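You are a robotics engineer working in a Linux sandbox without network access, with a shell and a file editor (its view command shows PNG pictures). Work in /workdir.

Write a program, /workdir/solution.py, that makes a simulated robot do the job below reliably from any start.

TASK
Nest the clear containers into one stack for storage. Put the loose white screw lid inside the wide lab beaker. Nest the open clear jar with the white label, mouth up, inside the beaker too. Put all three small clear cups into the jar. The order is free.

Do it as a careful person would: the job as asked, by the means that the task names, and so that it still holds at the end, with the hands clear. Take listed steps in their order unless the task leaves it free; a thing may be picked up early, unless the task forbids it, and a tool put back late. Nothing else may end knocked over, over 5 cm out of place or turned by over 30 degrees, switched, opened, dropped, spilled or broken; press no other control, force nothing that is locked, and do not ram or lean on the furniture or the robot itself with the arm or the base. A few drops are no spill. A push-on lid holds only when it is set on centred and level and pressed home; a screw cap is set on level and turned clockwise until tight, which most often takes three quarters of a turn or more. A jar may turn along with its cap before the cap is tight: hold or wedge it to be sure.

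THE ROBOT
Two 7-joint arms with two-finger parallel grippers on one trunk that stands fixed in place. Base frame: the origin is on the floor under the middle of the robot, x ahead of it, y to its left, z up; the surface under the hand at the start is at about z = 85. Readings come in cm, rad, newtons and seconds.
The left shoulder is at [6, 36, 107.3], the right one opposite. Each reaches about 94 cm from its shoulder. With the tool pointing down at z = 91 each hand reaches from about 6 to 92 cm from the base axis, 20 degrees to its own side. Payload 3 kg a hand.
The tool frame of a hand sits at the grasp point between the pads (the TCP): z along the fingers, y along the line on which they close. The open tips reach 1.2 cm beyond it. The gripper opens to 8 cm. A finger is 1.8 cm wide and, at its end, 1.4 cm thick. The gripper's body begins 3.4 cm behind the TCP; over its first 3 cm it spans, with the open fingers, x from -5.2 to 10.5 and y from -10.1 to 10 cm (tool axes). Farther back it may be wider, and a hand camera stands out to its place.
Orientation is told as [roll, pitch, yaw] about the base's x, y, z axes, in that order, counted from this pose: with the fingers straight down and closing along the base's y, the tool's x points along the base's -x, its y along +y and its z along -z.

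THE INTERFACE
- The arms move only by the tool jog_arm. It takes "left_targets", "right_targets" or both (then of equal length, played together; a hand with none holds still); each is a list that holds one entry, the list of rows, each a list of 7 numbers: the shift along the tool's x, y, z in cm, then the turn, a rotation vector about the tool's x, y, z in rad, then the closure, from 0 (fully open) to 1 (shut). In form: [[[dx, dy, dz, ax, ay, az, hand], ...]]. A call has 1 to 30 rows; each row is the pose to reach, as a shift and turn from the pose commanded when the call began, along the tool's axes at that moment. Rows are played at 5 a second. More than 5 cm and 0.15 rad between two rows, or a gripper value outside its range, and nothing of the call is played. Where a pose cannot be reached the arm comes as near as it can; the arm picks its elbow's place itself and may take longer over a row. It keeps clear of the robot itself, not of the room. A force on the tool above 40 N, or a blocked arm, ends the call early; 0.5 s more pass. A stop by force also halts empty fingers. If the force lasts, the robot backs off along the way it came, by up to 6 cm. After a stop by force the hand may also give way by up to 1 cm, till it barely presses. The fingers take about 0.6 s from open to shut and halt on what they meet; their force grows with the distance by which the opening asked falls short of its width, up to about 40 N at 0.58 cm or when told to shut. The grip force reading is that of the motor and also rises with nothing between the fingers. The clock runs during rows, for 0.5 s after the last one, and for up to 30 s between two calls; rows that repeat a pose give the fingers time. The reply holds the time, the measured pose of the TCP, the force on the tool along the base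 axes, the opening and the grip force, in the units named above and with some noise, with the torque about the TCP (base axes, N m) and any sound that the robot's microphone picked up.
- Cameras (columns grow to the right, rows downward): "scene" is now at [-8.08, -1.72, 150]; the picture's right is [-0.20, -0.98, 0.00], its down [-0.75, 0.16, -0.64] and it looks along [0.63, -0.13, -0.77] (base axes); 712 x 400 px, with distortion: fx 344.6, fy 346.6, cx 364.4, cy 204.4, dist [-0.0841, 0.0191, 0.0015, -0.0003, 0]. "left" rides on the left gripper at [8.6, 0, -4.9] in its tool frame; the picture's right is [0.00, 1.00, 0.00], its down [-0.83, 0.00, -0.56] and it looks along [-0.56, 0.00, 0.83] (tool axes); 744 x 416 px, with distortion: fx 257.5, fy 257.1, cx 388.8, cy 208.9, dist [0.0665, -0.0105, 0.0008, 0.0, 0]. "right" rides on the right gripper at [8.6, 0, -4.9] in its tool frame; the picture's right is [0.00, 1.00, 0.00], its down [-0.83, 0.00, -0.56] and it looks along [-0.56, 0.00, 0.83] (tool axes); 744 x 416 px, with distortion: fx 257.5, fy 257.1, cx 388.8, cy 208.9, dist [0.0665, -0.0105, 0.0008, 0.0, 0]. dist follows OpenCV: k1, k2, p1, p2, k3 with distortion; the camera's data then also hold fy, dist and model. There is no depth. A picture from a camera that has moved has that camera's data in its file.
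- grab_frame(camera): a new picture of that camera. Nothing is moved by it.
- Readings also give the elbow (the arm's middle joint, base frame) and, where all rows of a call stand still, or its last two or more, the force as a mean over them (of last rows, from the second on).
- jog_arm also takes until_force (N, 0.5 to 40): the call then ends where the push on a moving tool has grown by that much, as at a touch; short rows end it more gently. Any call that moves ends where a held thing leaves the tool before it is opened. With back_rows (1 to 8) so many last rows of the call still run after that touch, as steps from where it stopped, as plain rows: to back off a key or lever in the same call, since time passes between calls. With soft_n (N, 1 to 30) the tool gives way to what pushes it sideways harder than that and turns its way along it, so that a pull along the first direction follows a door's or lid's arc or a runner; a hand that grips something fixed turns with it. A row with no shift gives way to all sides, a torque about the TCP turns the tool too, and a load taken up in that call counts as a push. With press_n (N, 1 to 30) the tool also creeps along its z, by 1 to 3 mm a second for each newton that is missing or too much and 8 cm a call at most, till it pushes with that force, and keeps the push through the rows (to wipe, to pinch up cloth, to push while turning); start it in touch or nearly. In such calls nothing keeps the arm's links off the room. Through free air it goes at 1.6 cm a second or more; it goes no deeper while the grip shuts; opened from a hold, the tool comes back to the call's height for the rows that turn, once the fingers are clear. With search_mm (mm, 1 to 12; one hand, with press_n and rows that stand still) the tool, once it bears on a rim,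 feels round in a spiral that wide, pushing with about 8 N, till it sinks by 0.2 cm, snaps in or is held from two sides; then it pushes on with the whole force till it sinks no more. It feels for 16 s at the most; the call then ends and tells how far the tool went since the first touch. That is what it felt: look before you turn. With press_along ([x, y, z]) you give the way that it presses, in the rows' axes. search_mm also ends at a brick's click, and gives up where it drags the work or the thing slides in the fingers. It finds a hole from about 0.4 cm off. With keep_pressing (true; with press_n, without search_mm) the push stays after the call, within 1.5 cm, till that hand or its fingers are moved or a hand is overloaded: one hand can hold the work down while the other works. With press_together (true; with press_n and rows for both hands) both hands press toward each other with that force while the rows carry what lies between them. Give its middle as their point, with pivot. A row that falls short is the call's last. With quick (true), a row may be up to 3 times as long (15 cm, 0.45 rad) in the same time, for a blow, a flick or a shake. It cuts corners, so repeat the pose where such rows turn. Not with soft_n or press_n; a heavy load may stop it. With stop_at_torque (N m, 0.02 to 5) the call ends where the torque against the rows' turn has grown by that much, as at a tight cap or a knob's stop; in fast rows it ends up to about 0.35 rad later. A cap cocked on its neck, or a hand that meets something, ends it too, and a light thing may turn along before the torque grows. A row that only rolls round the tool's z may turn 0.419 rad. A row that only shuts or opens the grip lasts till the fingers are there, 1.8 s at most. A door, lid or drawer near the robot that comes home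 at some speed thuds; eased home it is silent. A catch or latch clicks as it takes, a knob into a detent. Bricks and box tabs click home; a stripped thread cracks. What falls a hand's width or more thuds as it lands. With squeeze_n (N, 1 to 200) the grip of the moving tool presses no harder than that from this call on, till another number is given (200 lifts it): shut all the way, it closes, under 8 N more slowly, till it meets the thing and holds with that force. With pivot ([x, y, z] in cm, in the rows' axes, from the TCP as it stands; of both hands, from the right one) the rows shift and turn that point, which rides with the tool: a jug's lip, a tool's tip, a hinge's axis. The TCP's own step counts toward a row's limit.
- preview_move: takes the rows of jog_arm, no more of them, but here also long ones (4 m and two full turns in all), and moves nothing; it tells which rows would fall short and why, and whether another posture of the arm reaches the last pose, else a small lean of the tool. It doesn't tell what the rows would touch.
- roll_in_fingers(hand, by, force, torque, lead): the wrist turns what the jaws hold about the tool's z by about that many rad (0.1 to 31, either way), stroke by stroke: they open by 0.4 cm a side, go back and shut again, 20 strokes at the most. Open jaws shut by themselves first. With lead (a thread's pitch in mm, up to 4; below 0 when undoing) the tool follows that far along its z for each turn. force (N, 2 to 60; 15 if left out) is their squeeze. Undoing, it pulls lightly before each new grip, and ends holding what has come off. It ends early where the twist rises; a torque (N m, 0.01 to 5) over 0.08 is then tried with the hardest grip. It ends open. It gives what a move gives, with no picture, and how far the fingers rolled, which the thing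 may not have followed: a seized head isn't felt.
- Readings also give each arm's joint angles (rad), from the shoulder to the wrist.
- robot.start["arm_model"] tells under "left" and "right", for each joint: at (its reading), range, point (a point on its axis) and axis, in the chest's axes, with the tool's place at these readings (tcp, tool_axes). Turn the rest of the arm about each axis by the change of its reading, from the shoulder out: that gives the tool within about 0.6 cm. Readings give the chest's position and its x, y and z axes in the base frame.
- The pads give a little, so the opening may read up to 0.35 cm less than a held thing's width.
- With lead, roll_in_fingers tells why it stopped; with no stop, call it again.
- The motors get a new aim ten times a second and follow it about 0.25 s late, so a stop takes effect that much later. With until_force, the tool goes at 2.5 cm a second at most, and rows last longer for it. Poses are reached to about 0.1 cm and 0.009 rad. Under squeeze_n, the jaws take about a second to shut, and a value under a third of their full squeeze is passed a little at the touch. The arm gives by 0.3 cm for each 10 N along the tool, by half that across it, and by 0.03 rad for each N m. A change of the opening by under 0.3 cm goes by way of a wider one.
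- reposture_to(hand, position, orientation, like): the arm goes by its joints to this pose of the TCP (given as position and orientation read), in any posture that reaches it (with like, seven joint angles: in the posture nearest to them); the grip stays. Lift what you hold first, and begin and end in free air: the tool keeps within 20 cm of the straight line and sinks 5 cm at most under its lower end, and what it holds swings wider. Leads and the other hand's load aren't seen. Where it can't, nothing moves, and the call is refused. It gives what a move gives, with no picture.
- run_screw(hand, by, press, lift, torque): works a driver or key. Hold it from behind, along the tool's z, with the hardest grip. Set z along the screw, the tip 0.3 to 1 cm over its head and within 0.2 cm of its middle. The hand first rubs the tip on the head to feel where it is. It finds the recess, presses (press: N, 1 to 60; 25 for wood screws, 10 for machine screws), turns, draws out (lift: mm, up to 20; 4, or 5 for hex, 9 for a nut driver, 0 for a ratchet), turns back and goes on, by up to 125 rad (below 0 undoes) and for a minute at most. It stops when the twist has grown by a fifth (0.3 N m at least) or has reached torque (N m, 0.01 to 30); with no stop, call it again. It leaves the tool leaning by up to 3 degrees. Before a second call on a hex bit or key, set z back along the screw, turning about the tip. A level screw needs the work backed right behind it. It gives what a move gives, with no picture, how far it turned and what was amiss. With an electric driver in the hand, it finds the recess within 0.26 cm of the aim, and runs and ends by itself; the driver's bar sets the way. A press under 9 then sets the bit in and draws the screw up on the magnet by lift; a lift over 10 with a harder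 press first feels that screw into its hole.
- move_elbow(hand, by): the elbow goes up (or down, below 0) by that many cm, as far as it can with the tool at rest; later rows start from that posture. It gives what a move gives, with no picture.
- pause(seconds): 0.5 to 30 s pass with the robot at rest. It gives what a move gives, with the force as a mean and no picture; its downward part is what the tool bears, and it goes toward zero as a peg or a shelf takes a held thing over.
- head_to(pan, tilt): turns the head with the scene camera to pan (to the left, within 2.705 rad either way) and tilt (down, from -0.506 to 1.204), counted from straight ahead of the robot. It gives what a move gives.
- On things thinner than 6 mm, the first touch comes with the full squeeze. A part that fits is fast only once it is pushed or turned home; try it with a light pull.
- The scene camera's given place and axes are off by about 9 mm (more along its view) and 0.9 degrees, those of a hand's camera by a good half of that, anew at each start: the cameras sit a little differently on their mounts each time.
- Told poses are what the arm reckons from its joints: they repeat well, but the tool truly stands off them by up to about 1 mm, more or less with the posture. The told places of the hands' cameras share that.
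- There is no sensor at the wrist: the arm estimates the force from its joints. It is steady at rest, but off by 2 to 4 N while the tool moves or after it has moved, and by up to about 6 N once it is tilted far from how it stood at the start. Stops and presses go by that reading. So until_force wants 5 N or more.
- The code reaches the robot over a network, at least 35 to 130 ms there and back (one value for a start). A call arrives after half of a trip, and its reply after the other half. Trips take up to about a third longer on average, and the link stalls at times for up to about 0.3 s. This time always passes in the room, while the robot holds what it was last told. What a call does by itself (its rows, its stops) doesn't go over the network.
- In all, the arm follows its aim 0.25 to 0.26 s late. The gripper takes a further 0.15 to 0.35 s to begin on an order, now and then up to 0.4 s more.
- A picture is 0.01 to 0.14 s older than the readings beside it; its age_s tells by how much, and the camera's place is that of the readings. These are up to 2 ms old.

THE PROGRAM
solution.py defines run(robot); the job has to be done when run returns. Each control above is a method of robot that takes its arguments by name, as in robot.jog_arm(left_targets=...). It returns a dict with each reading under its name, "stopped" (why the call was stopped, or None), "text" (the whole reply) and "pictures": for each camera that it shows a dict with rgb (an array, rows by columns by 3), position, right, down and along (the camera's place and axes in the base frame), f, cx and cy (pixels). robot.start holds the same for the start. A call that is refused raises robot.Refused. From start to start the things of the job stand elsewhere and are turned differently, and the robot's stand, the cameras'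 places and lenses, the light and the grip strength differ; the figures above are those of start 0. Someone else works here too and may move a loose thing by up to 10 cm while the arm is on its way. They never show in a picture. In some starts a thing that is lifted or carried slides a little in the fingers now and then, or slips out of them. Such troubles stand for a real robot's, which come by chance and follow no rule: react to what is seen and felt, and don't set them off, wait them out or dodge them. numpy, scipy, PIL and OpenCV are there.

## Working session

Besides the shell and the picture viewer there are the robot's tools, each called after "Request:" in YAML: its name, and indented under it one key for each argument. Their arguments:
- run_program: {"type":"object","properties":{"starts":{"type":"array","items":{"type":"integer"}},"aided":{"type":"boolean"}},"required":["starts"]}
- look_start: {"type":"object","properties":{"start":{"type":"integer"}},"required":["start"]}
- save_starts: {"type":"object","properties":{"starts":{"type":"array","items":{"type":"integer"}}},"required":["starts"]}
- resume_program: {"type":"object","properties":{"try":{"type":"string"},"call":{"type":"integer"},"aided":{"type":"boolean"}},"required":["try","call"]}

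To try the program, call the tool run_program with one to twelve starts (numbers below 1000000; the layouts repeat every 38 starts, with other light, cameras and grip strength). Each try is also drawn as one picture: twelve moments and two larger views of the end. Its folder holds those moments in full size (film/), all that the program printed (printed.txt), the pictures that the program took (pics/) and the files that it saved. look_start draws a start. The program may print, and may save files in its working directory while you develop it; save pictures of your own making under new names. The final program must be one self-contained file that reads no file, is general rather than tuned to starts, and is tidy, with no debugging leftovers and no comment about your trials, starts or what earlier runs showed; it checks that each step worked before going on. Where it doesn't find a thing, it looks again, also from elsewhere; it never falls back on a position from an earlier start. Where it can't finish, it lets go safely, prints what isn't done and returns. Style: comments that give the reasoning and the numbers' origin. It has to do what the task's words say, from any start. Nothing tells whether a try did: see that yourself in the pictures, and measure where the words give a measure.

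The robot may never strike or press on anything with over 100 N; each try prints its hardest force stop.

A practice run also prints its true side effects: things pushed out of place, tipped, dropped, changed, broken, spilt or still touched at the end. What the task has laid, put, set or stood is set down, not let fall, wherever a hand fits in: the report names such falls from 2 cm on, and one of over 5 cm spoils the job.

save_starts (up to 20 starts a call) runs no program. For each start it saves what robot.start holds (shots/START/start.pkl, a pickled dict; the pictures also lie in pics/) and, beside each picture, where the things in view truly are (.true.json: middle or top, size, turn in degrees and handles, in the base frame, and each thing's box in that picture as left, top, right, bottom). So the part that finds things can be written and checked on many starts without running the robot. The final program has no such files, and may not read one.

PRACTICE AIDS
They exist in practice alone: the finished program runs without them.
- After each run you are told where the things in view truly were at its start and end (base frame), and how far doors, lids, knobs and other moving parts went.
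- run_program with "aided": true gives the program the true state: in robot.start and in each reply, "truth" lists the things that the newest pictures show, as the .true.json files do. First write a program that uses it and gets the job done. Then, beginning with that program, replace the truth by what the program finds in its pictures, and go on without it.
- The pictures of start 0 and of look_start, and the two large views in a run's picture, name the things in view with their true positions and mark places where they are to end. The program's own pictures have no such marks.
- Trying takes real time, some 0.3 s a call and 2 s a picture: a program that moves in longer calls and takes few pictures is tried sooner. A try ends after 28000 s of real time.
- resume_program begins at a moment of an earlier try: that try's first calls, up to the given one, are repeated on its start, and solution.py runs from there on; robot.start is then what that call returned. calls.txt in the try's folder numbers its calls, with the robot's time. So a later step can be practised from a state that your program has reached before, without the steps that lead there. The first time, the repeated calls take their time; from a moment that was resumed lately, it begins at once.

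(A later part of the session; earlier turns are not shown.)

```bash
cd /workdir && cat src/c_things.py
```

```text
# ---------------------------------------------------------------- finding the things

@dataclass(frozen=True)
class Shape:
    """A round thing; sizes as the cameras and the grip measure them."""
    name: str
    height: float
    foot_radius: float
    top_radius: float
    mark_radius: float   # the circle that shows best: the lid's edge, the beaker's rim, the jar's white collar
    mark_height: float
    convincing: float    # the least score that counts as seen; bare bench and look-alikes stay below it


LID = Shape("lid", 1.5, 2.6, 2.6, 2.64, 1.5, 0.4)
BEAKER = Shape("beaker", 9.5, 3.55, 3.55, 3.45, 9.5, 0.2)
JAR = Shape("jar", 8.8, 2.8, 2.8, 2.46, 7.43, 0.25)
CUP = Shape("cup", 4.0, 1.45, 2.02, 2.02, 4.0, 0.42)


@dataclass(eq=False)
class Thing:
    shape: Shape
    centre: np.ndarray
    axis: np.ndarray = field(default_factory=UP.copy)  # from its foot to its mouth
    score: float = 0.0

    @property
    def top(self):
        return self.centre + self.axis * self.shape.height / 2

    @property
    def mark(self):
        return self.centre + self.axis * (self.shape.mark_height - self.shape.height / 2)

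    @property
    def upright(self):
        return self.axis[2] > 0.9

    def distance(self, points, flat=False):
        """From points to the cylinder round the thing; flat takes them at the height of its centre."""
        way = (points - self.centre) * [1, 1, not flat]
        along = way @ self.axis
        across = np.linalg.norm(way - along[..., None] * self.axis, axis=-1)
        return np.hypot(np.maximum(np.abs(along) - self.shape.height / 2, 0),
                        np.maximum(across - self.shape.top_radius, 0))


def spokes(axis, count=32):
    """Unit vectors all round an axis."""
    first = unit(np.cross(axis, [1.0, 0.0, 0.0] if abs(axis[0]) < 0.7 else UP))
    angles = np.arange(count)[:, None] * 2 * np.pi / count
    return np.cos(angles) * first + np.sin(angles) * np.cross(axis, first)


def outline(shape, centres, axis, eye, grow):
    """Points round the silhouette of a cone, grown by some cm, for each of many centres."""
    way = eye - centres
    up = way @ axis
    near = way - up[:, None] * axis
    distance = np.linalg.norm(near, axis=1) + 1e-6
    near = near / distance[:, None]
    middle, slope = (shape.top_radius + shape.foot_radius) / 2, (shape.top_radius - shape.foot_radius) / shape.height
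    graze = np.arccos(np.clip((middle + slope * up) / distance, -0.99, 0.99))[:, None]
    # Each end shows the arc that faces away from the eye if the eye is beyond that end, else the near one.
    arc, side = np.linspace(-0.9, 0.9, 11), np.linspace(-0.7, 0.7, 3)
    angles = [np.where(end * up[:, None] > shape.height / 2, np.pi + arc * (np.pi - graze), arc * graze)
              for end in (-1, 1)] + [graze + 0 * side, -graze + 0 * side]
    levels = np.concatenate([-np.ones(11), np.ones(11), side, side]) * shape.height / 2
    angles = np.concatenate(angles, axis=1)[..., None]
    out = np.cos(angles) * near[:, None] + np.sin(angles) * np.cross(axis, near)[:, None]
    points = centres[:, None] + levels[:, None] * axis + (middle + slope * levels)[:, None] * out
    # Step off the outline square to the line of sight, so that the step shows at its full size.
    sight = unit(points - eye)
    along = np.where(np.arange(len(levels))[:, None] < 22, np.cross(axis, out), axis + slope * out)
    normal = unit(np.cross(sight, along) + 1e-9)
    normal *= np.sign(((points - centres[:, None]) * normal).sum(axis=2, keepdims=True))
    return [points + normal * step for step in grow]


def evidence(view, shape, centres, axis, gap):
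    """For each centre, how well each of some 30 probes bears the thing out: up to 1, NaN where unseen.

    gap is how far to each side of an edge the probes reach.
    """
    if shape is CUP:
        # A cup has no edge of its own, it only makes the mat behind it paler.
        inside, outside = (view.read(view.paleness, points)
                           for points in outline(shape, centres, axis, view.position, (-gap, gap)))
        step = np.tanh((inside - outside) / 0.25) * (np.abs(outside) < 0.45)
        return step * np.clip((1.15 - inside) / 0.2, 0, 1) - 0.5 * (np.abs(inside) < 0.08)
    marks, rays = centres[:, None] + axis * (shape.mark_height - shape.height / 2), spokes(axis) * shape.mark_radius
    gap /= shape.mark_radius
    if shape is LID:
        inside, outside = (view.read(view.brightness, marks + rays * size) for size in (1 - gap, 1 + gap))
        white = view.read(view.paleness, marks + rays * 0.6) > 0.7
        return np.tanh((inside - outside) / 0.5) * white
    # The jar's collar is a white line, the beaker's rim a dark one.
    inner, line, outer = (view.read(view.brightness, marks + rays * size) for size in (0.94 - gap, 1, 1.06 + gap))
    sign = 1 if shape is JAR else -1
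    return np.tanh(np.maximum(np.minimum(sign * (line - inner), sign * (line - outer)), -0.05) / 0.2)


def scores(views, shape, centres, axis=UP, gap=0.25):
    """The mean evidence over all views; the few probes added keep a sliver of outline from scoring high."""
    flat = centres.reshape(-1, 3)
    total, count = np.zeros(len(flat)), np.full(len(flat), 6.0 * np.sqrt(len(views)))
    for view in views:
        for first in range(0, len(flat), 2000):
            part = slice(first, first + 2000)
            table = evidence(view, shape, flat[part], axis, gap)
            total[part] += np.nansum(table, axis=1)
            count[part] += np.isfinite(table).sum(axis=1)
    return (total / count).reshape(centres.shape[:-1])


def refine(views, thing, ways=np.eye(3)[:2], step=0.15):
    """Climb to the best centre along the given ways, with ever finer steps."""
    moves = np.array(list(itertools.product(range(-2, 3), repeat=len(ways)))) @ np.array(ways)
    centre = thing.centre
    while step > 0.01:
        tries = centre + moves * step
        centre = tries[scores(views, thing.shape, tries, thing.axis, max(step, 0.12)).argmax()]
        step /= 2
    return replace(thing, centre=centre, score=float(scores(views, thing.shape, centre[None], thing.axis)[0]))


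def search(views, shape, xs, ys, most=1, z=None, axis=UP):
    """The best few places for a thing within the ranges, best first; by default standing on the bench."""
    step = 0.4 if shape is CUP else 0.3
    places = grid(xs, ys, step, BENCH + shape.height / 2 if z is None else z)
    table = scores(views, shape, places, axis)
    found = []
    for _ in range(most):
        best = places[np.unravel_index(table.argmax(), table.shape)]
        table[apart(places, best) < 1.8 * shape.top_radius] = -1
        found.append(refine(views, Thing(shape, best, axis)))
    return sorted(found, key=lambda thing: -thing.score)


def search_roughly(views, shape, xs, ys):
    """Where a thing stands, to 2 cm: before calibration the views disagree by that much."""
    places = grid(xs, ys, 0.3, BENCH + shape.height / 2)
    table = sum(ndimage.maximum_filter(scores([view], shape, places), 13) for view in views)
    return Thing(shape, places[np.unravel_index(ndimage.gaussian_filter(table, 3).argmax(), table.shape)])


def around(point, reach):
    return (point[0] - reach, point[0] + reach), (point[1] - reach, point[1] + reach)


def calibrate(camera, views, things):
    """Find how the camera sits on its mount: every view has to put each thing in the same place.

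    Its told place is off by up to 1.5 cm, while a cup has to be set over the jar's neck to 0.1 cm.
    Earlier calls still count.
    """
    camera.landmarks += [(replace(thing), views) for thing in things]
    for _ in range(2):  # the first round makes more of the things recognisable for the second
        sightings = [(index, view.told, ray) for index, (thing, views) in enumerate(camera.landmarks)
                     for view in views for ray in sight(view, thing)]

        def misses(unknowns):
            camera.error = unknowns[:6]
            places = unknowns[6:].reshape(-1, 2)
            # The first terms lean weakly toward what was told, in case the views leave something open.
            parts = [unknowns[:3] * 0.02, unknowns[3:6], (unknowns[6:] - first[6:]) * 0.002]
            for index, told, ray in sightings:
                position, axes = camera.place(told)
                parts.append(np.cross(np.append(places[index], camera.landmarks[index][0].mark[2]) - position, axes @ ray))
            return np.concatenate(parts)

        unknowns = first = np.concatenate([camera.error] + [thing.mark[:2] for thing, _ in camera.landmarks])
        for scale in (1.0, 0.2, 0.05):  # a false sighting loses its say as the scale shrinks
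            unknowns = optimize.least_squares(misses, unknowns, loss="cauchy", f_scale=scale, x_scale="jac").x
        camera.error = unknowns[:6]


def sight(view, thing):
    """The ray to a thing's mark in the camera's own axes, if all of the mark shows; as a list of one or none."""
    seen = max((search([view], thing.shape, *around(thing.centre, 2.7), z=thing.centre[2] + off)[0]
                for off in (-1.0, 0.0, 1.0)), key=lambda guess: guess.score)
    seen = refine([view], seen, view.told[1].T * [[1], [1], [3]], 0.1)
    whole = np.isfinite(evidence(view, seen.shape, seen.centre[None], UP, 0.25)).mean() > 0.8
    position, axes = view.camera.place(view.told)
    return [axes.T @ unit(seen.mark - position)] * bool(whole and seen.score > 1.2 * thing.shape.convincing)
```

```bash
cd /workdir && cat src/d_bench.py src/e_arm.py src/f_plan.py
```

```text
# ---------------------------------------------------------------- what is in the way

class Bench:
    """How high things stand on the bench, apart from the things of the job.

    Wherever a camera sees the mat, all along that ray is air. What no ray has passed counts as solid.
    """
    XS, YS, STEP, CEILING = (30, 112), (-62, 62), 0.5, 122.0
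    BORDER = 0.8  # the white strip between the mat and the bench's edge

    def __init__(self, views, things):
        self.cells = grid(self.XS, self.YS, self.STEP, BENCH)
        levels = BENCH + np.concatenate([np.arange(0, 16), np.arange(16, 36, 2)])
        lowest = []
        for view in views:
            air = np.array([view.read(view.bare, self.cells + (z - BENCH) * UP) > 0.99 for z in levels])
            lowest.append(np.where(air.any(axis=0), levels[air.argmax(axis=0)], self.CEILING))
        self.heights = np.sort(lowest, axis=0)[1]  # two views have to agree: glass can mirror the mat
        self.front = self.edge(views, 0, grid((45, 75), (-25, 30), 0.1, BENCH)[:, ::10])
        self.right = self.edge(views, 1, grid((self.front + 2, self.front + 25), (-55, -15), 0.1, BENCH)[::10])
        self.heights[(self.cells[..., 0] < self.front + 2) | (self.cells[..., 1] < self.right + 2)] = BENCH
        for thing in things:
            self.heights[thing.distance(self.cells, flat=True) < 1.2] = BENCH
        # A flat top keeps a roof over it that no ray passes. So a low thing that is 5 cm broad, such as
        # the sponge, is taken to be as high as its lowest quarter.
        low = (self.heights > BENCH) & (self.heights < BENCH + 12)
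        blobs = ndimage.label(low)[0]
        for number in np.unique(blobs[ndimage.binary_erosion(low, np.ones((10, 10)))]):
            blob = blobs == number
            self.heights[blob] = np.minimum(self.heights[blob], np.percentile(self.heights[blob], 25))
        # Rays slip past the top of thin things such as the nozzle tips, which stand 3 cm high.
        self.heights[self.heights > BENCH] = np.maximum(self.heights[self.heights > BENCH], BENCH + 3.0)

    def edge(self, views, way, points):
        """Where the bench begins along x (way 0) or y (way 1)."""
        mat = np.nansum([view.read(view.bare, points) for view in views], axis=0) > 1.5
        first = np.take_along_axis(points[..., way], np.expand_dims(mat.argmax(axis=way), way), way).ravel()
        return float(np.median(first[mat.any(axis=way)])) - self.BORDER

    def index(self, points):
        """Indices along x, y and z of the cells that hold points."""
        cell = np.rint((points - [self.XS[0], self.YS[0], BENCH]) / self.STEP).astype(np.int32)
        tops = *self.heights.shape, int((self.CEILING + 6 - BENCH) / self.STEP)
        return tuple(np.clip(cell[..., i], 0, tops[i] - 1) for i in range(3))


class Room:
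    """Distances to all that a hand must not touch: the bench, what stands on it, and the other hand."""

    def __init__(self, bench, things, other_hand):
        self.bench = bench
        heights = bench.heights.copy()
        for thing in things:
            top = max(thing.top[2], thing.centre[2] + thing.shape.top_radius * (not thing.upright))
            under = thing.distance(bench.cells, flat=True) < 0.25
            heights[under] = np.maximum(heights[under], top)
        levels = np.arange(BENCH, bench.CEILING + 6, bench.STEP)
        solid = levels < np.where(heights > BENCH, heights + 0.25, 0)[..., None]
        solid[bench.index(other_hand[other_hand[:, 2] < bench.CEILING - 8])] = True
        self.field = ndimage.distance_transform_edt(~solid, sampling=bench.STEP).astype(np.float32)

    def distance(self, points):
        return self.field[self.bench.index(points)]

    def clearance(self, positions, axes, body):
        """For each pose, the least distance of a body's points. The flat bench may come 0.6 cm nearer."""
        points = np.asarray(positions)[..., None, :] + body @ np.swapaxes(axes, -1, -2)
        off_bench = np.maximum(points[..., 2] - BENCH + 0.6,
                               np.maximum(self.bench.front - points[..., 0], self.bench.right - points[..., 1]))
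        return np.minimum(self.distance(points), off_bench).min(axis=-1)


def box(xs, ys, zs):
    """Points over the faces of a box, 1 cm apart at most."""
    lines = [np.linspace(low, high, int(np.ceil(abs(high - low))) + 1) for low, high in (xs, ys, zs)]
    points = np.stack(np.meshgrid(*lines, indexing="ij"), -1)
    face = np.ones(points.shape[:3], bool)
    face[1:-1, 1:-1, 1:-1] = False
    return points[face]


def hand_points(opening):
    """The hand in its tool frame: sizes from the task, and from the other hand's pictures of it."""
    finger = np.vstack([box((-0.9, 0.9), (0, 1.4), (-1.2, 1.2)), box((-1.2, 1.2), (0, 2.8), (-3.4, -1.2))])
    finger = finger + [0, opening / 2, 0]
    wrist = np.vstack([spokes(UP, 24) * 5.5 - z * UP for z in np.arange(10, 26, 1.5)])
    return np.vstack([finger, finger * [1, -1, 1], wrist,
                      box((-2.6, 2.6), (-10.1, 10.1), (-10, -3.4)),   # the gripper's body
                      box((-5.2, -2.6), (-2.2, 2.2), (-10, -4.7)),    # a box on its back
                      box((2.6, 10.5), (-1.6, 1.6), (-9, -4.5))])     # the camera on its stalk


# ---------------------------------------------------------------- one arm

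class Arm:
    """Absolute moves, grips and pictures for one arm, on top of the relative rows of jog_arm."""

    def __init__(self, robot, side):
        self.robot, self.side = robot, side
        self.sign = 1 if side == "left" else -1
        self.shoulder = np.array([6.0, 36.0 * self.sign, 107.3])
        self.camera = Camera()
        self.closure = 0.0
        self.grip = None  # the Grip by which it holds something
        self.read(robot.start)
        self.aim = self.position, self.axes

    def read(self, reply):
        self.position = np.array(reply[self.side + "_position"])
        self.axes = Rotation.from_euler("xyz", reply[self.side + "_orientation"]).as_matrix() @ DOWN
        self.width = reply[self.side + "_grip_width"]
        self.force = np.array(reply[self.side + "_wrist_force"])

    @property
    def holding(self):
        return self.grip is not None and self.width > 1.0

    def body(self):
        """Points of the hand and of what it holds, in the tool frame."""
        return np.vstack([hand_points(self.width)] + ([self.grip.load()] if self.grip else []))

    def wrist_turn(self, spin, position):
        """How far the last joint is from the middle of its range, which lies 45 degrees off the arm's line."""
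        way = position - self.shoulder
        return wrap(spin - np.arctan2(way[..., 1], way[..., 0]) + self.sign * deg(45))

    def reaches(self, position, axes, margin=1.0):
        """From the arm's model: the wrist sits 20.7 cm behind the TCP and 8.8 cm toward the shoulder,
        and gets 71.9 cm from it; the last joint turns 164 degrees each way. Both with a margin."""
        fingers = axes[..., 2]
        way = position - 20.7 * fingers - self.shoulder
        along = (way * fingers).sum(axis=-1)
        across = np.linalg.norm(way - along[..., None] * fingers, axis=-1)
        turned = np.abs(self.wrist_turn(spin_and_lean(axes)[0], position))
        return (np.hypot(along, across - 8.8) < 71.9 - 0.8 * margin) & (turned < deg(164 - 14 * margin))

    def rows(self, poses):
        origin, base = self.aim
        return {self.side + "_targets": [[[*(base.T @ (position - origin)).tolist(),
                                           *Rotation.from_matrix(base.T @ axes).as_rotvec().tolist(), self.closure]
                                          for position, axes in poses]]}

    def could_move(self, position, axes):
        """Whether the robot's own preview gets there from where the arm is, by way of 10 cm above."""
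        poses = self.line(self.aim, (position + 10 * UP, axes), coarse=4.0) + [(position, axes)]
        return self.side + " hand would fall short" not in self.robot.preview_move(**self.rows(poses))["text"]

    def play(self, poses, **options):
        """Run through (position, axes) poses. Returns why it ended early, or None."""
        for first in range(0, len(poses), 30):
            batch = poses[first:first + 30]
            reply = self.robot.jog_arm(**self.rows(batch), **options)
            self.read(reply)
            self.aim = batch[-1]
            # Rows count from the commanded pose, which falls back to the measured one at any stop.
            why = reply["stopped"]
            if not why and self.side + " hand out of reach" in reply["text"]:
                why = "out of reach"
            if why or "press_n" in options:
                self.aim = self.position, self.axes
                return why
        return None

    def line(self, start, end, step=4.0, coarse=1.0):
        """Poses along a straight line; spin and lean change evenly, so the wrist never winds the wrong way."""
        (spin, lean), (end_spin, end_lean) = spin_and_lean(start[1]), spin_and_lean(end[1])
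        wound = self.wrist_turn(end_spin, end[0]) - self.wrist_turn(spin, start[0])
        swing = wound + wrap(end_spin - spin - wound)
        angle = abs(swing) + np.linalg.norm(end_lean - lean)
        count = int(np.ceil(max(np.linalg.norm(end[0] - start[0]) / step, angle / 0.14, 1) / coarse))
        return [(start[0] + part * (end[0] - start[0]), tool_axes(spin + part * swing, lean + part * (end_lean - lean)))
                for part in np.arange(1, count + 1) / count]

    def try_move(self, position, axes=None, step=4.0, **options):
        goal = np.array(position, float), self.aim[1] if axes is None else axes
        return self.play(self.line(self.aim, goal, step), **options)

    def move(self, position, axes=None, step=4.0, **options):
        why = self.try_move(position, axes, step, **options)
        if why:
            raise Trouble(f"the {self.side} hand stopped: {why}")

    def move_exactly(self, position, axes=None, step=4.0):
        """Move, then take out the tenth of a cm or so by which the joints fall short."""
        self.move(position, axes, step)
        for _ in range(4):
            miss = position - self.position
            if np.abs(miss).max() < 0.06:
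                break
            self.move(self.aim[0] + 0.6 * miss)

    def shift(self, by, step=4.0):
        self.move(self.aim[0] + by, step=step)

    def feel(self, by, axes=None, force=6.0, step=0.3):
        """Shift slowly till something is touched; the force reading wanders by 4 N. True at a touch."""
        why = self.try_move(self.aim[0] + by, axes, step, until_force=force)
        if why and ("reach" in why or "left the tool" in why):
            raise Trouble(f"the {self.side} hand stopped: {why}")
        return bool(why)

    def open(self, width):
        self.closure, self.grip = 1.0 - width / 8.0, None
        for _ in range(3):  # a call may end early when the fingers part from what they held
            if not self.play([self.aim] * 3) and abs(self.width - width) < 0.4:
                return

    def shut(self, squeeze):
        self.closure = 1.0
        for _ in range(3):
            if not self.play([self.aim] * 3, squeeze_n=squeeze):
                break
        return self.width

    def look(self):
        self.play([self.aim])  # the arm follows 0.25 s late and the picture is up to 0.14 s old
        picture = self.robot.grab_frame(camera=self.side)["pictures"][self.side]
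        return View(picture, self.camera, self.position, self.axes, self.width)


# ---------------------------------------------------------------- choosing grips

@dataclass(frozen=True)
class Hold:
    """One way to hold a thing."""
    bite: float          # how far the finger tips reach below its top
    width: float         # what the gripper reads there, within 0.35 cm
    squeeze: float       # N
    flats: int = 0       # the wall is a polygon with so many flats


LID_HOLD = Hold(1.15, 5.12, 15)
CUP_HOLD = Hold(1.5, 3.7, 15, 10)
JAR_BODY = Hold(3.6, 5.45, 20, 12)   # the surest hold, as deep as the gripper's body allows
JAR_NECK = Hold(1.0, 4.55, 25, 12)   # in the beaker the jar's mouth ends only 1.2 cm above the rim

SPIN_STEP = deg(6)  # divides the 36 degrees between a cup's flats and the 30 between the jar's
SPINS = turn(np.arange(60)[:, None] * SPIN_STEP * UP)
TILTS = deg([0, 10, -10, 17, -17, 22, -22, 27, -27, 33, -33, 42, -42])
ENOUGH, PLENTY = 0.8, 2.2  # clearance of the hand: the least to go by, and where more is no better


@dataclass
class Grip:
    """A pose of a hand on a thing. tilt is the angle between the fingers and the thing's axis."""
    arm: Arm
    thing: Thing
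    hold: Hold
    tilt: float
    axes: np.ndarray = None
    merit: float = -np.inf
    aside: float = 0.0  # how far along the tool's x the thing sits off the TCP

    def __bool__(self):
        return bool(self.merit > -np.inf)

    @property
    def opening(self):
        return self.hold.width + 1.8

    @property
    def level(self):
        """Of the TCP above the thing's centre. The tips are 1.2 cm beyond it and 0.9 cm to each side."""
        return self.thing.shape.height / 2 - self.hold.bite + 1.2 * np.cos(self.tilt) + 0.9 * abs(np.sin(self.tilt))

    @property
    def position(self):
        return self.thing.centre + self.level * self.thing.axis

    def load(self):
        """Points of the thing in the tool frame."""
        shape, axis = self.thing.shape, tool_axes(0, (self.tilt, 0)).T @ UP
        return np.vstack([spokes(axis, 16) * shape.top_radius + (z - self.level) * axis
                          for z in np.linspace(-shape.height / 2, shape.height / 2, 6)])

    def best_spin(self, room, swing=0, every=1):
        """This grip at its best spin about the thing's axis, taking every so many steps,
        and with room to swing by so many steps each way."""
        axis = self.thing.axis
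        frame = leaning(-np.arccos(np.clip(axis[2], -1, 1)) * heading(np.arctan2(axis[1], axis[0])))
        axes = frame @ SPINS @ tool_axes(0, (self.tilt, 0))
        # The fingers point downward and close level; the hand also has to come from and leave upward.
        fit = ((axes[:, 2, 2] < -0.5) & (np.abs(axes[:, 2, 1]) < 0.07)
               & self.arm.reaches(self.position, axes) & self.arm.reaches(self.position + 12 * UP, axes))
        merit = np.full(len(axes), -np.inf)
        if fit.any():
            merit[fit] = np.minimum(room.clearance(self.position, axes[fit], hand_points(self.opening + 0.4)), PLENTY)
        merit = ndimage.minimum_filter1d(merit, 2 * swing + 1, mode="wrap")
        merit[(merit < ENOUGH) | (np.arange(len(axes)) % every > 0)] = -np.inf
        # Other things being equal: the camera toward the robot, and the hand upright.
        merit -= 0.1 * np.abs(spin_and_lean(axes)[0]) + 1.5 * np.arccos(np.clip(-axes[:, 2, 2], -1, 1))
        return replace(self, axes=axes[merit.argmax()], merit=merit.max())


def plan_carry(thing, goals, arms, holds, room, room_at_goal=None, tilts=TILTS):
    """The best grip that can both take a thing and set it down as one of the goals, and that goal."""
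    options = []
    for arm, (rank, hold), tilt in itertools.product(arms, enumerate(holds), tilts):
        pick = Grip(arm, thing, hold, tilt).best_spin(room)
        if pick:
            for goal in goals:
                put = replace(pick, thing=goal).best_spin(room_at_goal or room)
                options.append((pick.merit + put.merit - rank, pick, put))
    for merit, pick, put in sorted(options, key=lambda option: -option[0])[:12]:
        if merit > -np.inf and all(grip.arm.could_move(grip.position, grip.axes) for grip in (pick, put)):
            return pick, put.thing
    return None, None
```

```bash
cd /workdir && sed -n 1,270p src/g_job.py
```

```text
# ---------------------------------------------------------------- the job

SEARCHED = (52, 100), (-45, 42)  # the part of the bench that the hands can reach
# Places of the left TCP to look from (x, y, z, spin, lean toward x and y), mirrored for the right one.
# They are 25 cm over the bench and short of its back half, where the tall things stand.
LOOKOUTS = [(58, 30, 115, -15, 0, 0), (57, -10, 115, -10, 0, -10), (60, 8, 112, 10, 5, 0), (72, 22, 116, -90, 15, 8),
            (76, 27, 114, -165, 30, 0), (74, 2, 114, -195, 30, -12), (60, 4, 116, -180, 30, 0)]

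# A cup's rim is as wide over its corners (4.0) as the jar's neck inside (3.98), so a cup let go upright
# jams there. It slips through when the jar leans toward one of its flats, the cup leans half as far,
# and one of the cup's corners points down the slope.
JAR_LEAN, CUP_LEAN = deg(13), deg(6.7)
SIDE_GRIP = tool_axes(0, (deg(80), 0))  # the left hand holds the jar from the front, its camera below the edge
SIDE_GRIP_ENTRY = (47.0, 0.0, 110.0)    # where it turns that way, off the bench
SIDE_GRIP_HEIGHT, WORK_DEPTH = 5.5, 4.3  # up the jar, and from the edge so that the camera's stalk clears it


class Job:
    def __init__(self, robot):
        self.left, self.right = self.arms = Arm(robot, "left"), Arm(robot, "right")
        self.bench = self.lid = self.beaker = self.jar = None
        self.cups = []          # those that are not yet in the jar
        self.nested = 0         # how many are
        self.squared = None     # where the jar was stood with two flats facing left and right
        self.side_grip = None   # the left TCP's place while it holds the upright jar
        self.jar_lean = 0.0
        self.surveys = 0

    # ---- looking

    def things(self, *but):
        return [thing for thing in (self.lid, self.beaker, self.jar, *self.cups) if thing and thing not in but]

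    def room(self, *but, left_hand_at=None):
        """All obstacles but the given things, with the left hand where it holds the jar or is going to."""
        if self.side_grip is not None:
            left_hand = self.left.position + self.left.body() @ self.left.axes.T
        else:
            left_hand = np.empty((0, 3)) if left_hand_at is None else self.left_hand_at(left_hand_at)
        return Room(self.bench, self.things(*but), left_hand)

    def park(self, arm):
        """Up, and back to the arm's own side, off the bench."""
        place = np.array([45.0, 38.0 * arm.sign, 120.0])
        if apart(arm.position, place) > 1:
            if self.bench and arm.position[0] > self.bench.front - 10:
                self.travel(arm, place - [0, 0, 8], DOWN)
            arm.move(place, DOWN)

    def take_stock(self):
        """Look over the whole bench with both hands and work out how things stand."""
        nudge = np.append(2.5 * heading(2.4 * self.surveys), 0) * (self.surveys > 0)  # each time from elsewhere
        self.surveys += 1
        views = {arm: [] for arm in self.arms}
        for arm in self.arms:
            self.park(arm)
        for arm in self.arms:
            arm.open(8.0)
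            for x, y, z, spin, lean_x, lean_y in LOOKOUTS:
                arm.move(nudge + [x, arm.sign * y, z], tool_axes(arm.sign * deg(spin), deg([lean_x, arm.sign * lean_y])))
                views[arm].append(arm.look())
            self.park(arm)
            learn_mat(arm.camera, views[arm])
        every = views[self.left] + views[self.right]
        if self.bench is None:
            landmarks = [search_roughly(every, shape, *SEARCHED) for shape in (LID, BEAKER, JAR)]
            for arm in self.arms:
                calibrate(arm.camera, views[arm], landmarks)
            self.find_things(every)
            # From afar a shift of the camera looks much like a turn; close views tell them apart.
            for arm in self.arms:
                calibrate(arm.camera, self.look_round(arm, self.lid.top), [self.lid])
                self.park(arm)
        self.find_things(every)

    def find_things(self, views):
        self.lid = self.beaker = self.jar = None
        self.cups = []
        self.beaker = self.convinced(search(views, BEAKER, *SEARCHED)[0])
        self.jar = self.convinced(*search(views, JAR, *SEARCHED),
                                  *search(views, JAR, *around(self.beaker.centre, 1), z=self.jar_in_beaker.centre[2]))
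        if not self.jar_is_in:
            self.lid = self.convinced(*search(views, LID, *SEARCHED),
                                      *search(views, LID, *around(self.beaker.centre, 1), z=BENCH + 1.15))
        self.cups = [cup for cup in search(views, CUP, *SEARCHED, most=6)
                     if cup.score > CUP.convincing and self.stands_alone(cup)][:3]
        self.nested = min(self.nested, 3 - len(self.cups))
        self.bench = Bench(views, self.things())

    @staticmethod
    def convinced(*candidates):
        best = max(candidates, key=lambda thing: thing.score)
        if best.score < best.shape.convincing:
            raise Trouble(f"the {best.shape.name} is not to be seen")
        return best

    def stands_alone(self, thing, *but):
        return all(apart(thing.centre, other.centre) > other.shape.top_radius + 1 for other in self.things(*but))

    def find_again(self, arm, thing):
        """Bring a thing's place up to date from close by, and return by how far it was off.

        Someone may have moved it by 10 cm, so if it is not at its place, look wider from higher up.
        """
        for rise, reach, most in ((0, 1.5, 1), (8, 11.0, 4)):
            arm.shift(rise * UP)
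            for seen in search([arm.look()], thing.shape, *around(thing.centre, reach), most,
                               thing.centre[2], thing.axis):
                if seen.score > thing.shape.convincing and self.stands_alone(seen, thing, self.lid):
                    off, thing.centre = apart(seen.centre, thing.centre), seen.centre
                    return off
        raise Trouble(f"the {thing.shape.name} is no longer where it was")

    @property
    def jar_in_beaker(self):
        """The jar as it is to end: on the lid, which lies on the beaker's 0.4 cm floor."""
        return Thing(JAR, np.append(self.beaker.centre[:2], BENCH + 0.4 + LID.height + JAR.height / 2))

    @property
    def jar_is_in(self):
        return self.jar is not None and apart(self.jar.centre, self.beaker.centre) < 1.2

    @property
    def lid_is_in(self):
        """Under the jar the lid is hidden, but the jar was then found at the height that the lid gives it."""
        return self.jar_is_in or (self.lid is not None and apart(self.lid.centre, self.beaker.centre) < 1.5)

    # ---- moving things

    def travel(self, arm, position, axes, room=None):
        """Up, across and down. A load goes as low as is clear, since what slips out should not fall far;
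        an empty hand keeps above beaker and jar, wherever they may have been moved to."""
        room, body = room or self.room(), arm.body()
        start, goal = arm.aim, (np.array(position, float), axes)
        detour = [(np.array([self.bench.front - 8, pose[0][1], 0]), pose[1]) for pose in (start, goal)]
        ends = start[0][2], goal[0][2]
        wanted = min(ends) if arm.grip or apart(start[0], goal[0]) < 3 else max(min(ends), 102.0)
        heights = sorted([*np.arange(min(ends), 125, 1.5), max(ends)], key=lambda z: abs(z - wanted))
        for margin, via, z in itertools.product((1.6, 0.9, 0.3), ([], detour), heights):
            stops = [(np.append(place[:2], z), turned) for place, turned in (start, *via, goal)]
            poses = [pose for a, b in zip(stops, stops[1:]) for pose in [a] + arm.line(a, b, coarse=0.4)]
            places, turns = (np.array(part) for part in zip(*poses))
            if arm.reaches(places, turns, margin=0.3).all() and room.clearance(places, turns, body).min() > margin:
                for place, turned in stops + [goal]:
                    if np.linalg.norm(place - arm.aim[0]) + np.abs(turned - arm.aim[1]).max() > 0.01:
                        arm.move(place, turned, step=3.0 if arm.grip else 4.5)
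                        self.check_load(arm)
                return
        raise Trouble(f"no clear way for the {arm.side} hand")

    @staticmethod
    def check_load(arm):
        if arm.grip and abs(arm.width - arm.grip.hold.width) > 0.4:
            raise Trouble(f"the {arm.grip.thing.shape.name} slipped in the fingers")

    def take(self, thing, plan, on_flats=False):
        """Pick a thing up by the grip that plan() gives for where it then is. Returns the grip, or None."""
        for _ in range(4):
            grip = plan()
            if not grip:
                return None
            arm = grip.arm
            arm.open(8.0)
            self.travel(arm, grip.position + (grip.hold.bite + 4.0) * UP, grip.axes)
            if self.find_again(arm, thing) < 0.6:
                break
            self.park(arm)
        else:
            raise Trouble(f"the {thing.shape.name} does not stay put")
        arm.open(grip.opening)
        above = grip.hold.bite + 0.7
        arm.move_exactly(grip.position + above * UP)
        if arm.feel(-above * UP, force=8.0, step=0.5):
            arm.shift(3 * UP)
            raise Trouble(f"the fingers met something on their way down to the {thing.shape.name}")
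        if on_flats:
            self.turn_to_flats(grip)
        arm.move_exactly(grip.position, grip.axes)
        if abs(arm.shut(grip.hold.squeeze) - grip.hold.width) > 0.35:
            arm.open(grip.opening)
            arm.shift(above * UP)
            raise Trouble(f"the fingers missed the {thing.shape.name}")
        arm.grip, grip.aside = grip, (grip.position - arm.position) @ arm.axes[:, 0]
        arm.shift(0.8 * UP, step=0.5)
        self.check_load(arm)
        return grip

    def turn_to_flats(self, grip):
        """Spin the hand till its pads face two flats. These don't show in pictures, but the width
        that a light grip reads is least there, and 4 % more over the corners."""
        arm, period = grip.arm, 2 * np.pi / grip.hold.flats
        spins, widths = np.array([-1, 0, 1]) * period / 3, []
        for spin in spins:
            arm.move(arm.aim[0], turn(spin * UP) @ grip.axes)
            widths.append(arm.shut(5.0))
            arm.open(grip.hold.width + 0.8)
        tries = np.linspace(-period / 2, period / 2, 73)
        expected = grip.hold.width * np.cos(period / 2 - np.abs(wrap(spins - tries[:, None], period)))
        grip.axes = turn(tries[np.var(expected - widths, axis=1).argmin()] * UP) @ grip.axes

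    def set_down(self, put):
        """Lower what the hand holds till it stands, let go and draw back."""
        arm, thing = put.arm, put.arm.grip.thing
        height = arm.position[2] - put.position[2]
        arm.move_exactly(put.position + height * UP)
        arm.feel(-(height + 0.3) * UP)
        if arm.position[2] - put.position[2] > 1.5:
            arm.shift(1.5 * UP)
            raise Trouble(f"the {thing.shape.name} met something before it stood")
        arm.open(put.opening)
        thing.centre, thing.axis = put.thing.centre.copy(), put.thing.axis.copy()
        arm.shift((put.hold.bite + 3.0) * UP, step=2.0)

    def bring(self, grip, goal, every=1):
        """Carry what the hand holds to a free place on the bench."""
        room = self.room(grip.thing)
        put = replace(grip, thing=goal).best_spin(room, every=every)
        if not put:
            raise Trouble(f"no room to set the {goal.shape.name} down")
        self.travel(grip.arm, put.position + 1.6 * UP, put.axes, room)
        self.set_down(put)

    def relocate(self, thing, goals, holds):
        """Move a thing, with either hand, to one of some free places."""
        self.clear_hands()
        chosen = []

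        def plan():
            pick, goal = plan_carry(thing, goals(), self.arms, holds, self.room(thing))
            chosen.append(goal)
            return pick

        grip = self.take(thing, plan)
        if grip:
            self.bring(grip, chosen[-1])
            self.park(grip.arm)
        return grip is not None

    def take_to_beaker(self, thing, hold, end_height):
        """Pick a thing up and hold it over the beaker. Returns the grip where it is to be let go."""
        def goal():
            return Thing(thing.shape, np.append(self.beaker.centre[:2], end_height))

        def rooms():
            return self.room(thing), self.room(thing, self.beaker)

        self.clear_hands()
        grip = self.take(thing, lambda: plan_carry(thing, [goal()], self.arms, [hold], *rooms())[0])
        if grip is None:
            raise Trouble(f"no hand can bring the {thing.shape.name} to the beaker")
        for _ in range(3):
            room, room_at_goal = rooms()
            put = replace(grip, thing=goal()).best_spin(room_at_goal)
            if not put:
                break
            rise = BENCH + BEAKER.height + 2.0 + thing.shape.height / 2 - end_height
            self.travel(grip.arm, put.position + rise * UP, put.axes, room)
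            if self.find_again(grip.arm, self.beaker) < 0.6:
                return replace(put, thing=goal())
        raise Trouble(f"the {thing.shape.name} can't be brought over the beaker")

    # ---- the three parts of the job

    def lid_into_beaker(self):
        # Lid and fingers together are 8 cm wide and the beaker is 6.7 inside, so the lid goes only as deep
        # as the finger tips allow, 0.25 cm short of the rim, and sinks the rest flat like a piston.
        put = self.take_to_beaker(self.lid, LID_HOLD, BENCH + BEAKER.height + 0.25 + LID_HOLD.bite - LID.height / 2)
        arm = put.arm
        arm.move_exactly(put.position + 1.5 * UP)
        arm.feel(-1.5 * UP)
```

```bash
cd /workdir && sed -n 270,520p src/g_job.py; cat dev/shim.py dev/hooks.py dev/xbase.py dev/xb.py
```

```text
        arm.feel(-1.5 * UP)
        arm.open(8.0)
        arm.shift(5 * UP)
        self.lid = self.convinced(*search([arm.look()], LID, *around(self.beaker.centre, 1), z=BENCH + 1.15))

    def jar_into_beaker(self):
        self.set_down(self.take_to_beaker(self.jar, JAR_NECK, self.jar_in_beaker.centre[2]))

    def cups_into_jar(self):
        for _ in range(12):
            if not self.cups:
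                break
            self.square_jar()
            handy = [cup for cup in self.cups if self.grip_on_flats(cup, CUP_HOLD)]
            if self.side_grip is None or not handy:
                # While both hands are free, bring over the cups that the right one could not take.
                if any(self.relocate(cup, lambda: self.cup_places(cup), [CUP_HOLD])
                       for cup in self.cups if cup not in handy):
                    continue
            if not handy:
                raise Trouble("no hand can get at the cups that are left")
            if self.hold_jar(JAR_LEAN if self.nested < 2 else 0.0):
                mouth = self.measure_mouth()
                cup = max(handy, key=lambda cup: self.grip_on_flats(cup, CUP_HOLD).merit)
                grip = self.take(cup, lambda: self.grip_on_flats(cup, CUP_HOLD), on_flats=True)
                if grip:
                    self.drop_in(grip, mouth)
        if self.nested < 3:
            raise Trouble("not all cups have been found and put into the jar")

    def grip_on_flats(self, thing, hold):
        """The right hand straight down, with room to feel round for the flats; also beside the left hand."""
        swing = int(np.ceil(np.pi / hold.flats / SPIN_STEP - 0.01))
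        return Grip(self.right, thing, hold, 0.0).best_spin(self.room(thing, left_hand_at=self.squared), swing)

    @staticmethod
    def left_hand_at(spot):
        """Points of the left hand as it comes to hold and to lean the jar there."""
        points = np.append(spot[:2], BENCH + SIDE_GRIP_HEIGHT) + hand_points(8.0) @ SIDE_GRIP.T
        foot = np.append(spot[:2], BENCH)
        return np.vstack([points, foot + (points - foot) @ leaning((0, JAR_LEAN)).T])

    def work_places(self):
        """Places along the front edge where the left hand can hold the jar and the right one get above it."""
        room = self.room(self.jar)
        rated = []
        for y in np.arange(-22.0, 7.0):
            place = np.array([self.bench.front + WORK_DEPTH, y, BENCH + JAR.height / 2])
            clear = min(room.distance(self.left_hand_at(place)).min(), room.distance(place - 3 * UP) - JAR.top_radius - 1)
            if clear > ENOUGH and self.right.reaches(np.append(place[:2], 104.0), DOWN):
                rated.append((min(clear, 5.0) - 0.04 * abs(y + 6), Thing(JAR, place)))
        return [place for _, place in sorted(rated, key=lambda entry: -entry[0])[:3]]

    def cup_places(self, cup):
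        """Open places where the right hand can take a cup from straight above."""
        room = self.room(cup, left_hand_at=self.squared)
        places = grid((self.bench.front + 4, self.bench.front + 20), (self.bench.right + 5, 16), 2.0,
                      BENCH + CUP.height / 2).reshape(-1, 3)
        rating = np.minimum(room.distance(places), 9.0) - 0.03 * apart(places, cup.centre)
        goals = (Thing(CUP, place) for place in places[np.argsort(-rating)] if room.distance(place) > 4.5)
        handy = (goal for goal in goals if Grip(self.right, goal, CUP_HOLD, 0.0).best_spin(room, 3).merit > 1.0)
        return list(itertools.islice(handy, 4))

    def square_jar(self):
        """Stand the jar at the front edge with two flats facing left and right."""
        if self.squared is not None and (self.side_grip is not None or apart(self.squared, self.jar.centre) < 0.5):
            return
        holds = [JAR_BODY, JAR_NECK] if self.nested < 3 else [JAR_NECK]
        self.squared = None
        self.clear_hands()

        def plan():
            return next(filter(None, (self.grip_on_flats(self.jar, hold) for hold in holds)), None)

        for _ in range(3):
            if not self.work_places():
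                break
            grip = self.take(self.jar, plan, on_flats=True)
            if grip:
                self.bring(grip, self.work_places()[0], every=round(2 * np.pi / grip.hold.flats / SPIN_STEP))
                views = self.look_round(self.right, self.jar.top)
                calibrate(self.right.camera, views, [self.jar])  # now also from as close as it has to work
                self.jar = self.convinced(*search(views, JAR, *around(self.jar.centre, 1.5)))
                self.squared = self.jar.centre.copy()
                return
            if not self.relocate(self.jar, self.work_places, holds):
                break
        raise Trouble("the jar can't be brought to the front edge")

    def look_round(self, arm, point, spins=(180, 90, 0, -90)):
        """Views of a point from several sides, each from as close as there is room."""
        room, views = self.room(), []
        arm.open(8.0)
        for spin in spins:
            axes = tool_axes(deg(spin) * -arm.sign)
            for place in point + np.arange(5, 18, 1.5)[:, None] * UP:
                if arm.reaches(place, axes) and room.clearance(place, axes, arm.body()) > 1.6:
                    self.travel(arm, place, axes, room)
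                    views.append(arm.look())
                    break
        return views

    def hold_jar(self, lean):
        """Have the left hand hold the jar at this lean. False if the jar has been moved meanwhile."""
        arm = self.left
        if self.side_grip is None:
            self.clear_hands()
            place = self.side_grip = np.append(self.jar.centre[:2], BENCH + SIDE_GRIP_HEIGHT)
            arm.open(8.0)
            arm.move(SIDE_GRIP_ENTRY, SIDE_GRIP)
            arm.move(place + [-11, 0, 2])
            arm.move_exactly(place + [-4.5, 0, 0.8])
            self.right.open(8.0)
            self.travel(self.right, self.jar.top + [2, -6, 10], tool_axes(deg(90)))
            if self.find_again(self.right, self.jar) > 0.5:
                self.clear_hands()
                return False
            self.squared, place = self.jar.centre.copy(), np.append(self.jar.centre[:2], place[2])
            if arm.feel(place - arm.position, force=8.0, step=0.5):
                raise Trouble("the left hand met something on its way to the jar")
            arm.move_exactly(place)
            if abs(arm.shut(25.0) - JAR_BODY.width) > 0.35:
                raise Trouble("the left hand missed the jar")
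            self.side_grip = arm.aim[0]
        elif lean != self.jar_lean:
            self.travel(self.right, self.jar.top + 10 * UP, tool_axes(deg(90)))
        self.lean_jar(lean)
        return True

    def lean_jar(self, lean):
        """Tip the jar about the right edge of its foot, which stays on the bench."""
        if lean != self.jar_lean:
            edge = np.append(self.squared[:2] - [0, JAR.foot_radius], BENCH)
            tips = [leaning((0, angle)) for angle in np.linspace(self.jar_lean, lean, 6)[1:]]
            self.jar_lean = lean
            self.jar.centre, self.jar.axis = edge + tips[-1] @ (self.squared - edge), tips[-1] @ UP
            why = self.left.play([(edge + tip @ (self.side_grip - edge), tip @ SIDE_GRIP) for tip in tips])
            if why:
                raise Trouble(f"the left hand stopped: {why}")

    def clear_hands(self):
        """Stand the jar up and let it go, and park both hands."""
        if self.side_grip is not None:
            self.park(self.right)
            self.lean_jar(0.0)
            self.left.open(8.0)
            place, self.side_grip = self.side_grip, None
            self.left.move(place + [-11, 0, 2], step=2.0)
            self.left.move(SIDE_GRIP_ENTRY)
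        for arm in self.arms:
            self.park(arm)

    def measure_mouth(self):
        """Where the middle of the held jar's mouth is, from its collar as seen from two sides."""
        views = self.look_round(self.right, self.jar.top, (180, 90, -90))
        seen = self.convinced(refine(views, self.jar, np.eye(3), 0.3))
        self.jar.centre = seen.centre
        return seen.top

    def drop_in(self, grip, mouth):
        """Lower the held cup into the jar's neck as far as the fingers can follow, and let it go."""
        arm, cup, last = self.right, grip.thing, self.nested == 2
        lean = 0.0 if last else CUP_LEAN
        spin = deg(18)  # half a flat round from the pads there is a corner

        def pose(height, lean):
            axes = tool_axes(spin, (0, lean))
            return mouth - axes @ [grip.aside, 0, height], axes

        # At 4.7 cm the cup's foot is 1 cm above the mouth; at 1.7 the finger tips are 0.5 cm above it.
        above, inside = pose(4.7, (lean + self.jar_lean) / 2), pose(1.7, lean)
        self.travel(arm, above[0] + UP, above[1], self.room(cup))
        arm.move_exactly(*above)
        self.check_load(arm)
        touched = arm.feel(inside[0] - above[0], inside[1], step=0.4)
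        if not touched:
            arm.move_exactly(*inside)
        arm.open(5.2)
        self.cups.remove(cup)
        self.nested += 1
        arm.move(*pose(5.0, lean), step=2.0)
        if last:
            self.press_home(mouth)

    def press_home(self, mouth):
        """The third cup ends in the neck. Press on its rim till the three are nested tight."""
        arm = self.right
        arm.open(2.6)  # the tips then span the rim without entering the cup
        arm.move_exactly(mouth + 5.0 * UP)
        arm.feel(-3.5 * UP)
        place, axes = arm.aim
        circling = [(place + np.append(0.06 * heading(step * np.pi / 2), 0), axes) for step in range(30)]
        arm.play(circling, press_n=14.0)
        proud = arm.position[2] - 1.2 - mouth[2]
        arm.shift(4 * UP, step=1.0)
        arm.aim = arm.position, arm.aim[1]
        if proud > 1.7:
            raise Trouble(f"the last cup stands {proud:.1f} cm out of the jar")

    # ---- all together

    def undone(self):
        if self.beaker is None or self.jar is None:
            return ["all of it: the things were not found"]
        return ["the lid is not in the beaker"] * (not self.lid_is_in) \
            + [f"only {self.nested} of the 3 cups are in the jar"] * (self.nested < 3) \
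            + ["the jar is not in the beaker"] * (not self.jar_is_in)

    def work(self):
        if not self.lid_is_in:
            self.lid_into_beaker()
        if self.nested < 3:
            self.cups_into_jar()
        if not self.jar_is_in:
            self.jar_into_beaker()

    def let_go(self):
        """Set back what a hand holds, which may have slid 2 cm down in the fingers, and clear the hands."""
        for arm in self.arms:
            if arm.holding:
                grip, arm.grip = arm.grip, replace(arm.grip, hold=replace(arm.grip.hold, width=arm.width))
                arm.shift(2 * UP)
                self.travel(arm, grip.position + 4 * UP, grip.axes, self.room(grip.thing))
                arm.feel(-4.3 * UP)
                arm.open(grip.opening)
                arm.shift((grip.hold.bite + 3.0) * UP, step=2.0)
            arm.grip = None
        self.clear_hands()


def run(robot):
    job = Job(robot)
    for _ in range(4):
        try:
            job.let_go()
            job.take_stock()
            if not job.undone():
                print("Done.")
                return
            job.work()
        except (Trouble, robot.Refused) as trouble:
            print("Looking again:", trouble)
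    print("Not done:", "; ".join(job.undone()))


# ======== debug shim
import pickle,time
class D: views=[]; truth={}; arm=None; quiet=False; T=[]
NAMES={'lid':'lid','lab beaker':'beaker','nozzle tip jar':'jar','purge cup':'cup'}
def _look(self):
    self.play([self.aim]); r=self.robot.grab_frame(camera=self.side); p=r['pictures'][self.side]
    D.T=r.get('truth') or []; D.views.append((self.side,p,D.T,(self.position,self.axes,self.width)))
    for t in D.T: D.truth[(t['name'],tuple(t['centre']))]=t
    return View(p,self.camera,self.position,self.axes,self.width)
Arm.look=_look
def near(thing,T=None):
    c=[t for t in (T if T is not None else D.T) if NAMES.get(t['name'])==thing.shape.name]
    return min(c,key=lambda t:np.linalg.norm(thing.centre-t['centre'])) if c else None
def err(thing,T=None):
    t=near(thing,T)
    return '%s(%.0f,%.0f)'%(thing.shape.name[0],*thing.centre[:2])+('' if t is None else 'e%+.0f%+.0f%+.0f'%tuple((thing.centre-t['centre'])*100))
def peek(arm):
    if AIDED: D.T=arm.robot.grab_frame(camera=arm.side).get('truth') or []
def stack(job):
    J=near(job.jar)
    if not J: return ''
    G=leaning((0,job.jar_lean)); C=sorted(((G.T@(np.array(t['centre'])-J['centre'])+[0,0,89.4],t) for t in D.T if t['name']=='purge cup' and np.linalg.norm(np.array(t['centre'])-J['centre'])<9 and t['centre'][2]>87.3),key=lambda e:e[0][2])
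    return 'J%d/%d '%(J['tilt'],J['yaw']%30)+'|'.join('%+.0f%+.0f %.1f t%s y%d'%(*(c[:2]*10),c[2],t['tilt'],t['yaw']%36) for c,t in C)
def hook(cls,name,after=None,before=None):
    f=getattr(cls,name)
    def g(*a,**k):
        if before: before(*a,**k)
        r=f(*a,**k)
        if after: after(r,*a,**k)
        return r
    setattr(cls,name,g)
AIDED=False
TR=open('trace.txt','w'); _play=Arm.play
def play(a,poses,**k):
    import sys
    r=_play(a,poses,**k); f=sys._getframe(1); n=[]
    while f and len(n)<3:
        if f.f_code.co_name not in('g','try_move','move','play'): n.append(f.f_code.co_name)
        f=f.f_back
    sp,l=spin_and_lean(a.axes)
    print(a.robot.calls,a.side[0],'%.2f %.2f %.2f s%.0f l%.0f,%.0f w%.2f f%.0f,%.0f,%.0f'%(*a.position,*np.degrees([sp,*l]),a.width,*a.force),'<'.join(n),(r or '')[:60],file=TR,flush=True)
    return r
Arm.play=play
class Counted:
    def __init__(s,r): s.r=r; s.calls=0; s.start=r.start; s.Refused=r.Refused
    def __getattr__(s,n):
        def f(**k): s.calls+=1; return getattr(s.r,n)(**k)
        return f
exec(HOOKS)
_run=run
def run(robot):
    global AIDED
    AIDED='truth' in robot.start
    try: _run(Counted(robot))
    finally: pickle.dump(D.views,open('views.pkl','wb'))
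def _s(r,j):
    T=list(D.truth.values()); print('stock',' '.join(err(t,T)+'s%.0f'%(100*t.score) for t in j.things()))
hook(Job,'take_stock',_s,lambda j:D.truth.clear())
def _a(r,j,a,t):
    n=near(t)
    if r>0.35 or (n and apart(n['centre'],t.centre)>0.3): print(' again',a.side[0],err(t),'off%.1f'%r)
hook(Job,'find_again',_a)
def _t(g,j,t,*a,**k):
    if g:
        peek(g.arm); n=near(t); s=np.degrees(spin_and_lean(g.axes)[0]); P=360/max(g.hold.flats,1)
        print(' %d'%g.arm.robot.calls,t.shape.name,g.arm.side[0],'t%.0f'%np.degrees(g.tilt),'' if n is None or not k.get('on_flats') else 'yaw%+.0f'%wrap(n['yaw']-s-(15 if t.shape is JAR else 0),P),end=';')
hook(Job,'take',_t)
def _m(r,j):
    n=near(j.jar)
    if n and np.abs(n['centre']-j.jar.centre).max()>0.1: print(' mouth',err(j.jar),end=';')
hook(Job,'measure_mouth',_m)
def _d(r,j,*a): peek(j.right); print(' in',' '.join(x.split()[-3] for x in stack(j).split('|') if len(x.split())>3))
hook(Job,'drop_in',_d)
_cal=calibrate
def calibrate(c,v,t): _cal(c,v,t); D.cal=getattr(D,'cal',[])+[c.error.copy()]; print(' cal',len(v),np.round(c.error[:3],2),np.round(np.degrees(c.error[3:]),2),file=TR)
def truth(arm): return arm.robot.grab_frame(camera=arm.side).get('truth') or []
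def state(arm,tag=''):
    T=truth(arm); J=[t for t in T if t['name']=='nozzle tip jar']
    if not J: print(tag,'no jar'); return
    J=J[0]; G=leaning((0,deg(J['tilt'])))
    C=sorted(((G.T@(np.array(t['centre'])-J['centre'])+[0,0,89.4],t) for t in T if t['name']=='purge cup' and apart(t['centre'],J['centre'])<3.5),key=lambda e:e[0][2])
    print(tag,'J%d '%J['tilt']+'|'.join('%+.0f%+.0f %.1f t%s y%d'%(*(c[:2]*10),c[2],t['tilt'],t['yaw']%36) for c,t in C))
    return np.array(J['centre']),[np.array(t['centre']) for c,t in C]
def pinch(R,mouth,a,depth=1.5,sq=6.,r=2.1,op=2.2,show=True):
    d=np.append(heading(deg(a)),0); sp=[s for s in (deg(a+90),deg(a-90))]; sp=min(sp,key=lambda s:abs(R.wrist_turn(s,mouth)-PREF)); ax=tool_axes(sp)
    R.move(mouth+r*d+3.0*UP,ax); R.open(op); R.move_exactly(mouth+r*d+2.0*UP,ax)
    t=R.feel(-(0.8+depth)*UP,step=0.5); w=R.shut(sq); f=R.force.round()
    if show: state(R,'  shut a%d t%d w%.2f f%s'%(a,t,w,f))
    R.open(op); R.move(mouth+r*d+3*UP,step=1.5); state(R,' a%d t%d w%.2f'%(a,t,w)); return w
PREF=0.
def upright(L,J):
    tip=leaning((0,JAR_LEAN)); edge=J-tip@[0,2.8,4.4]; p0=edge+tip.T@(L.aim[0]-edge); a0=tip.T@L.aim[1]
    def at(a): t=leaning((0,deg(a))); return edge+t@(p0-edge),t@a0
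    L.play([at(a) for a in (10,7,4,0)])
def release(L):
    L.open(8.0); L.shift(np.array([-11,0,2.]),step=2); L.move(SIDE_GRIP_ENTRY); L.move([45,38,120],DOWN)
def fpose(mouth,spin,depth,lean=(0,0),pad=0.95,op=4.0,piv=0.):
    ax=tool_axes(deg(spin),deg(np.array(lean,float))); return mouth-piv*UP+ax@[0,op/2+pad,depth-piv-1.2],ax
import glob,sys
s=''.join(open(f).read() for f in sorted(glob.glob('/workdir/src/*.py')))+'\n'+open('/workdir/dev/xbase.py').read()+open('/workdir/dev/%s.py'%sys.argv[1]).read()
open('/workdir/solution.py','w').write(s); compile(s,'s','exec')
```

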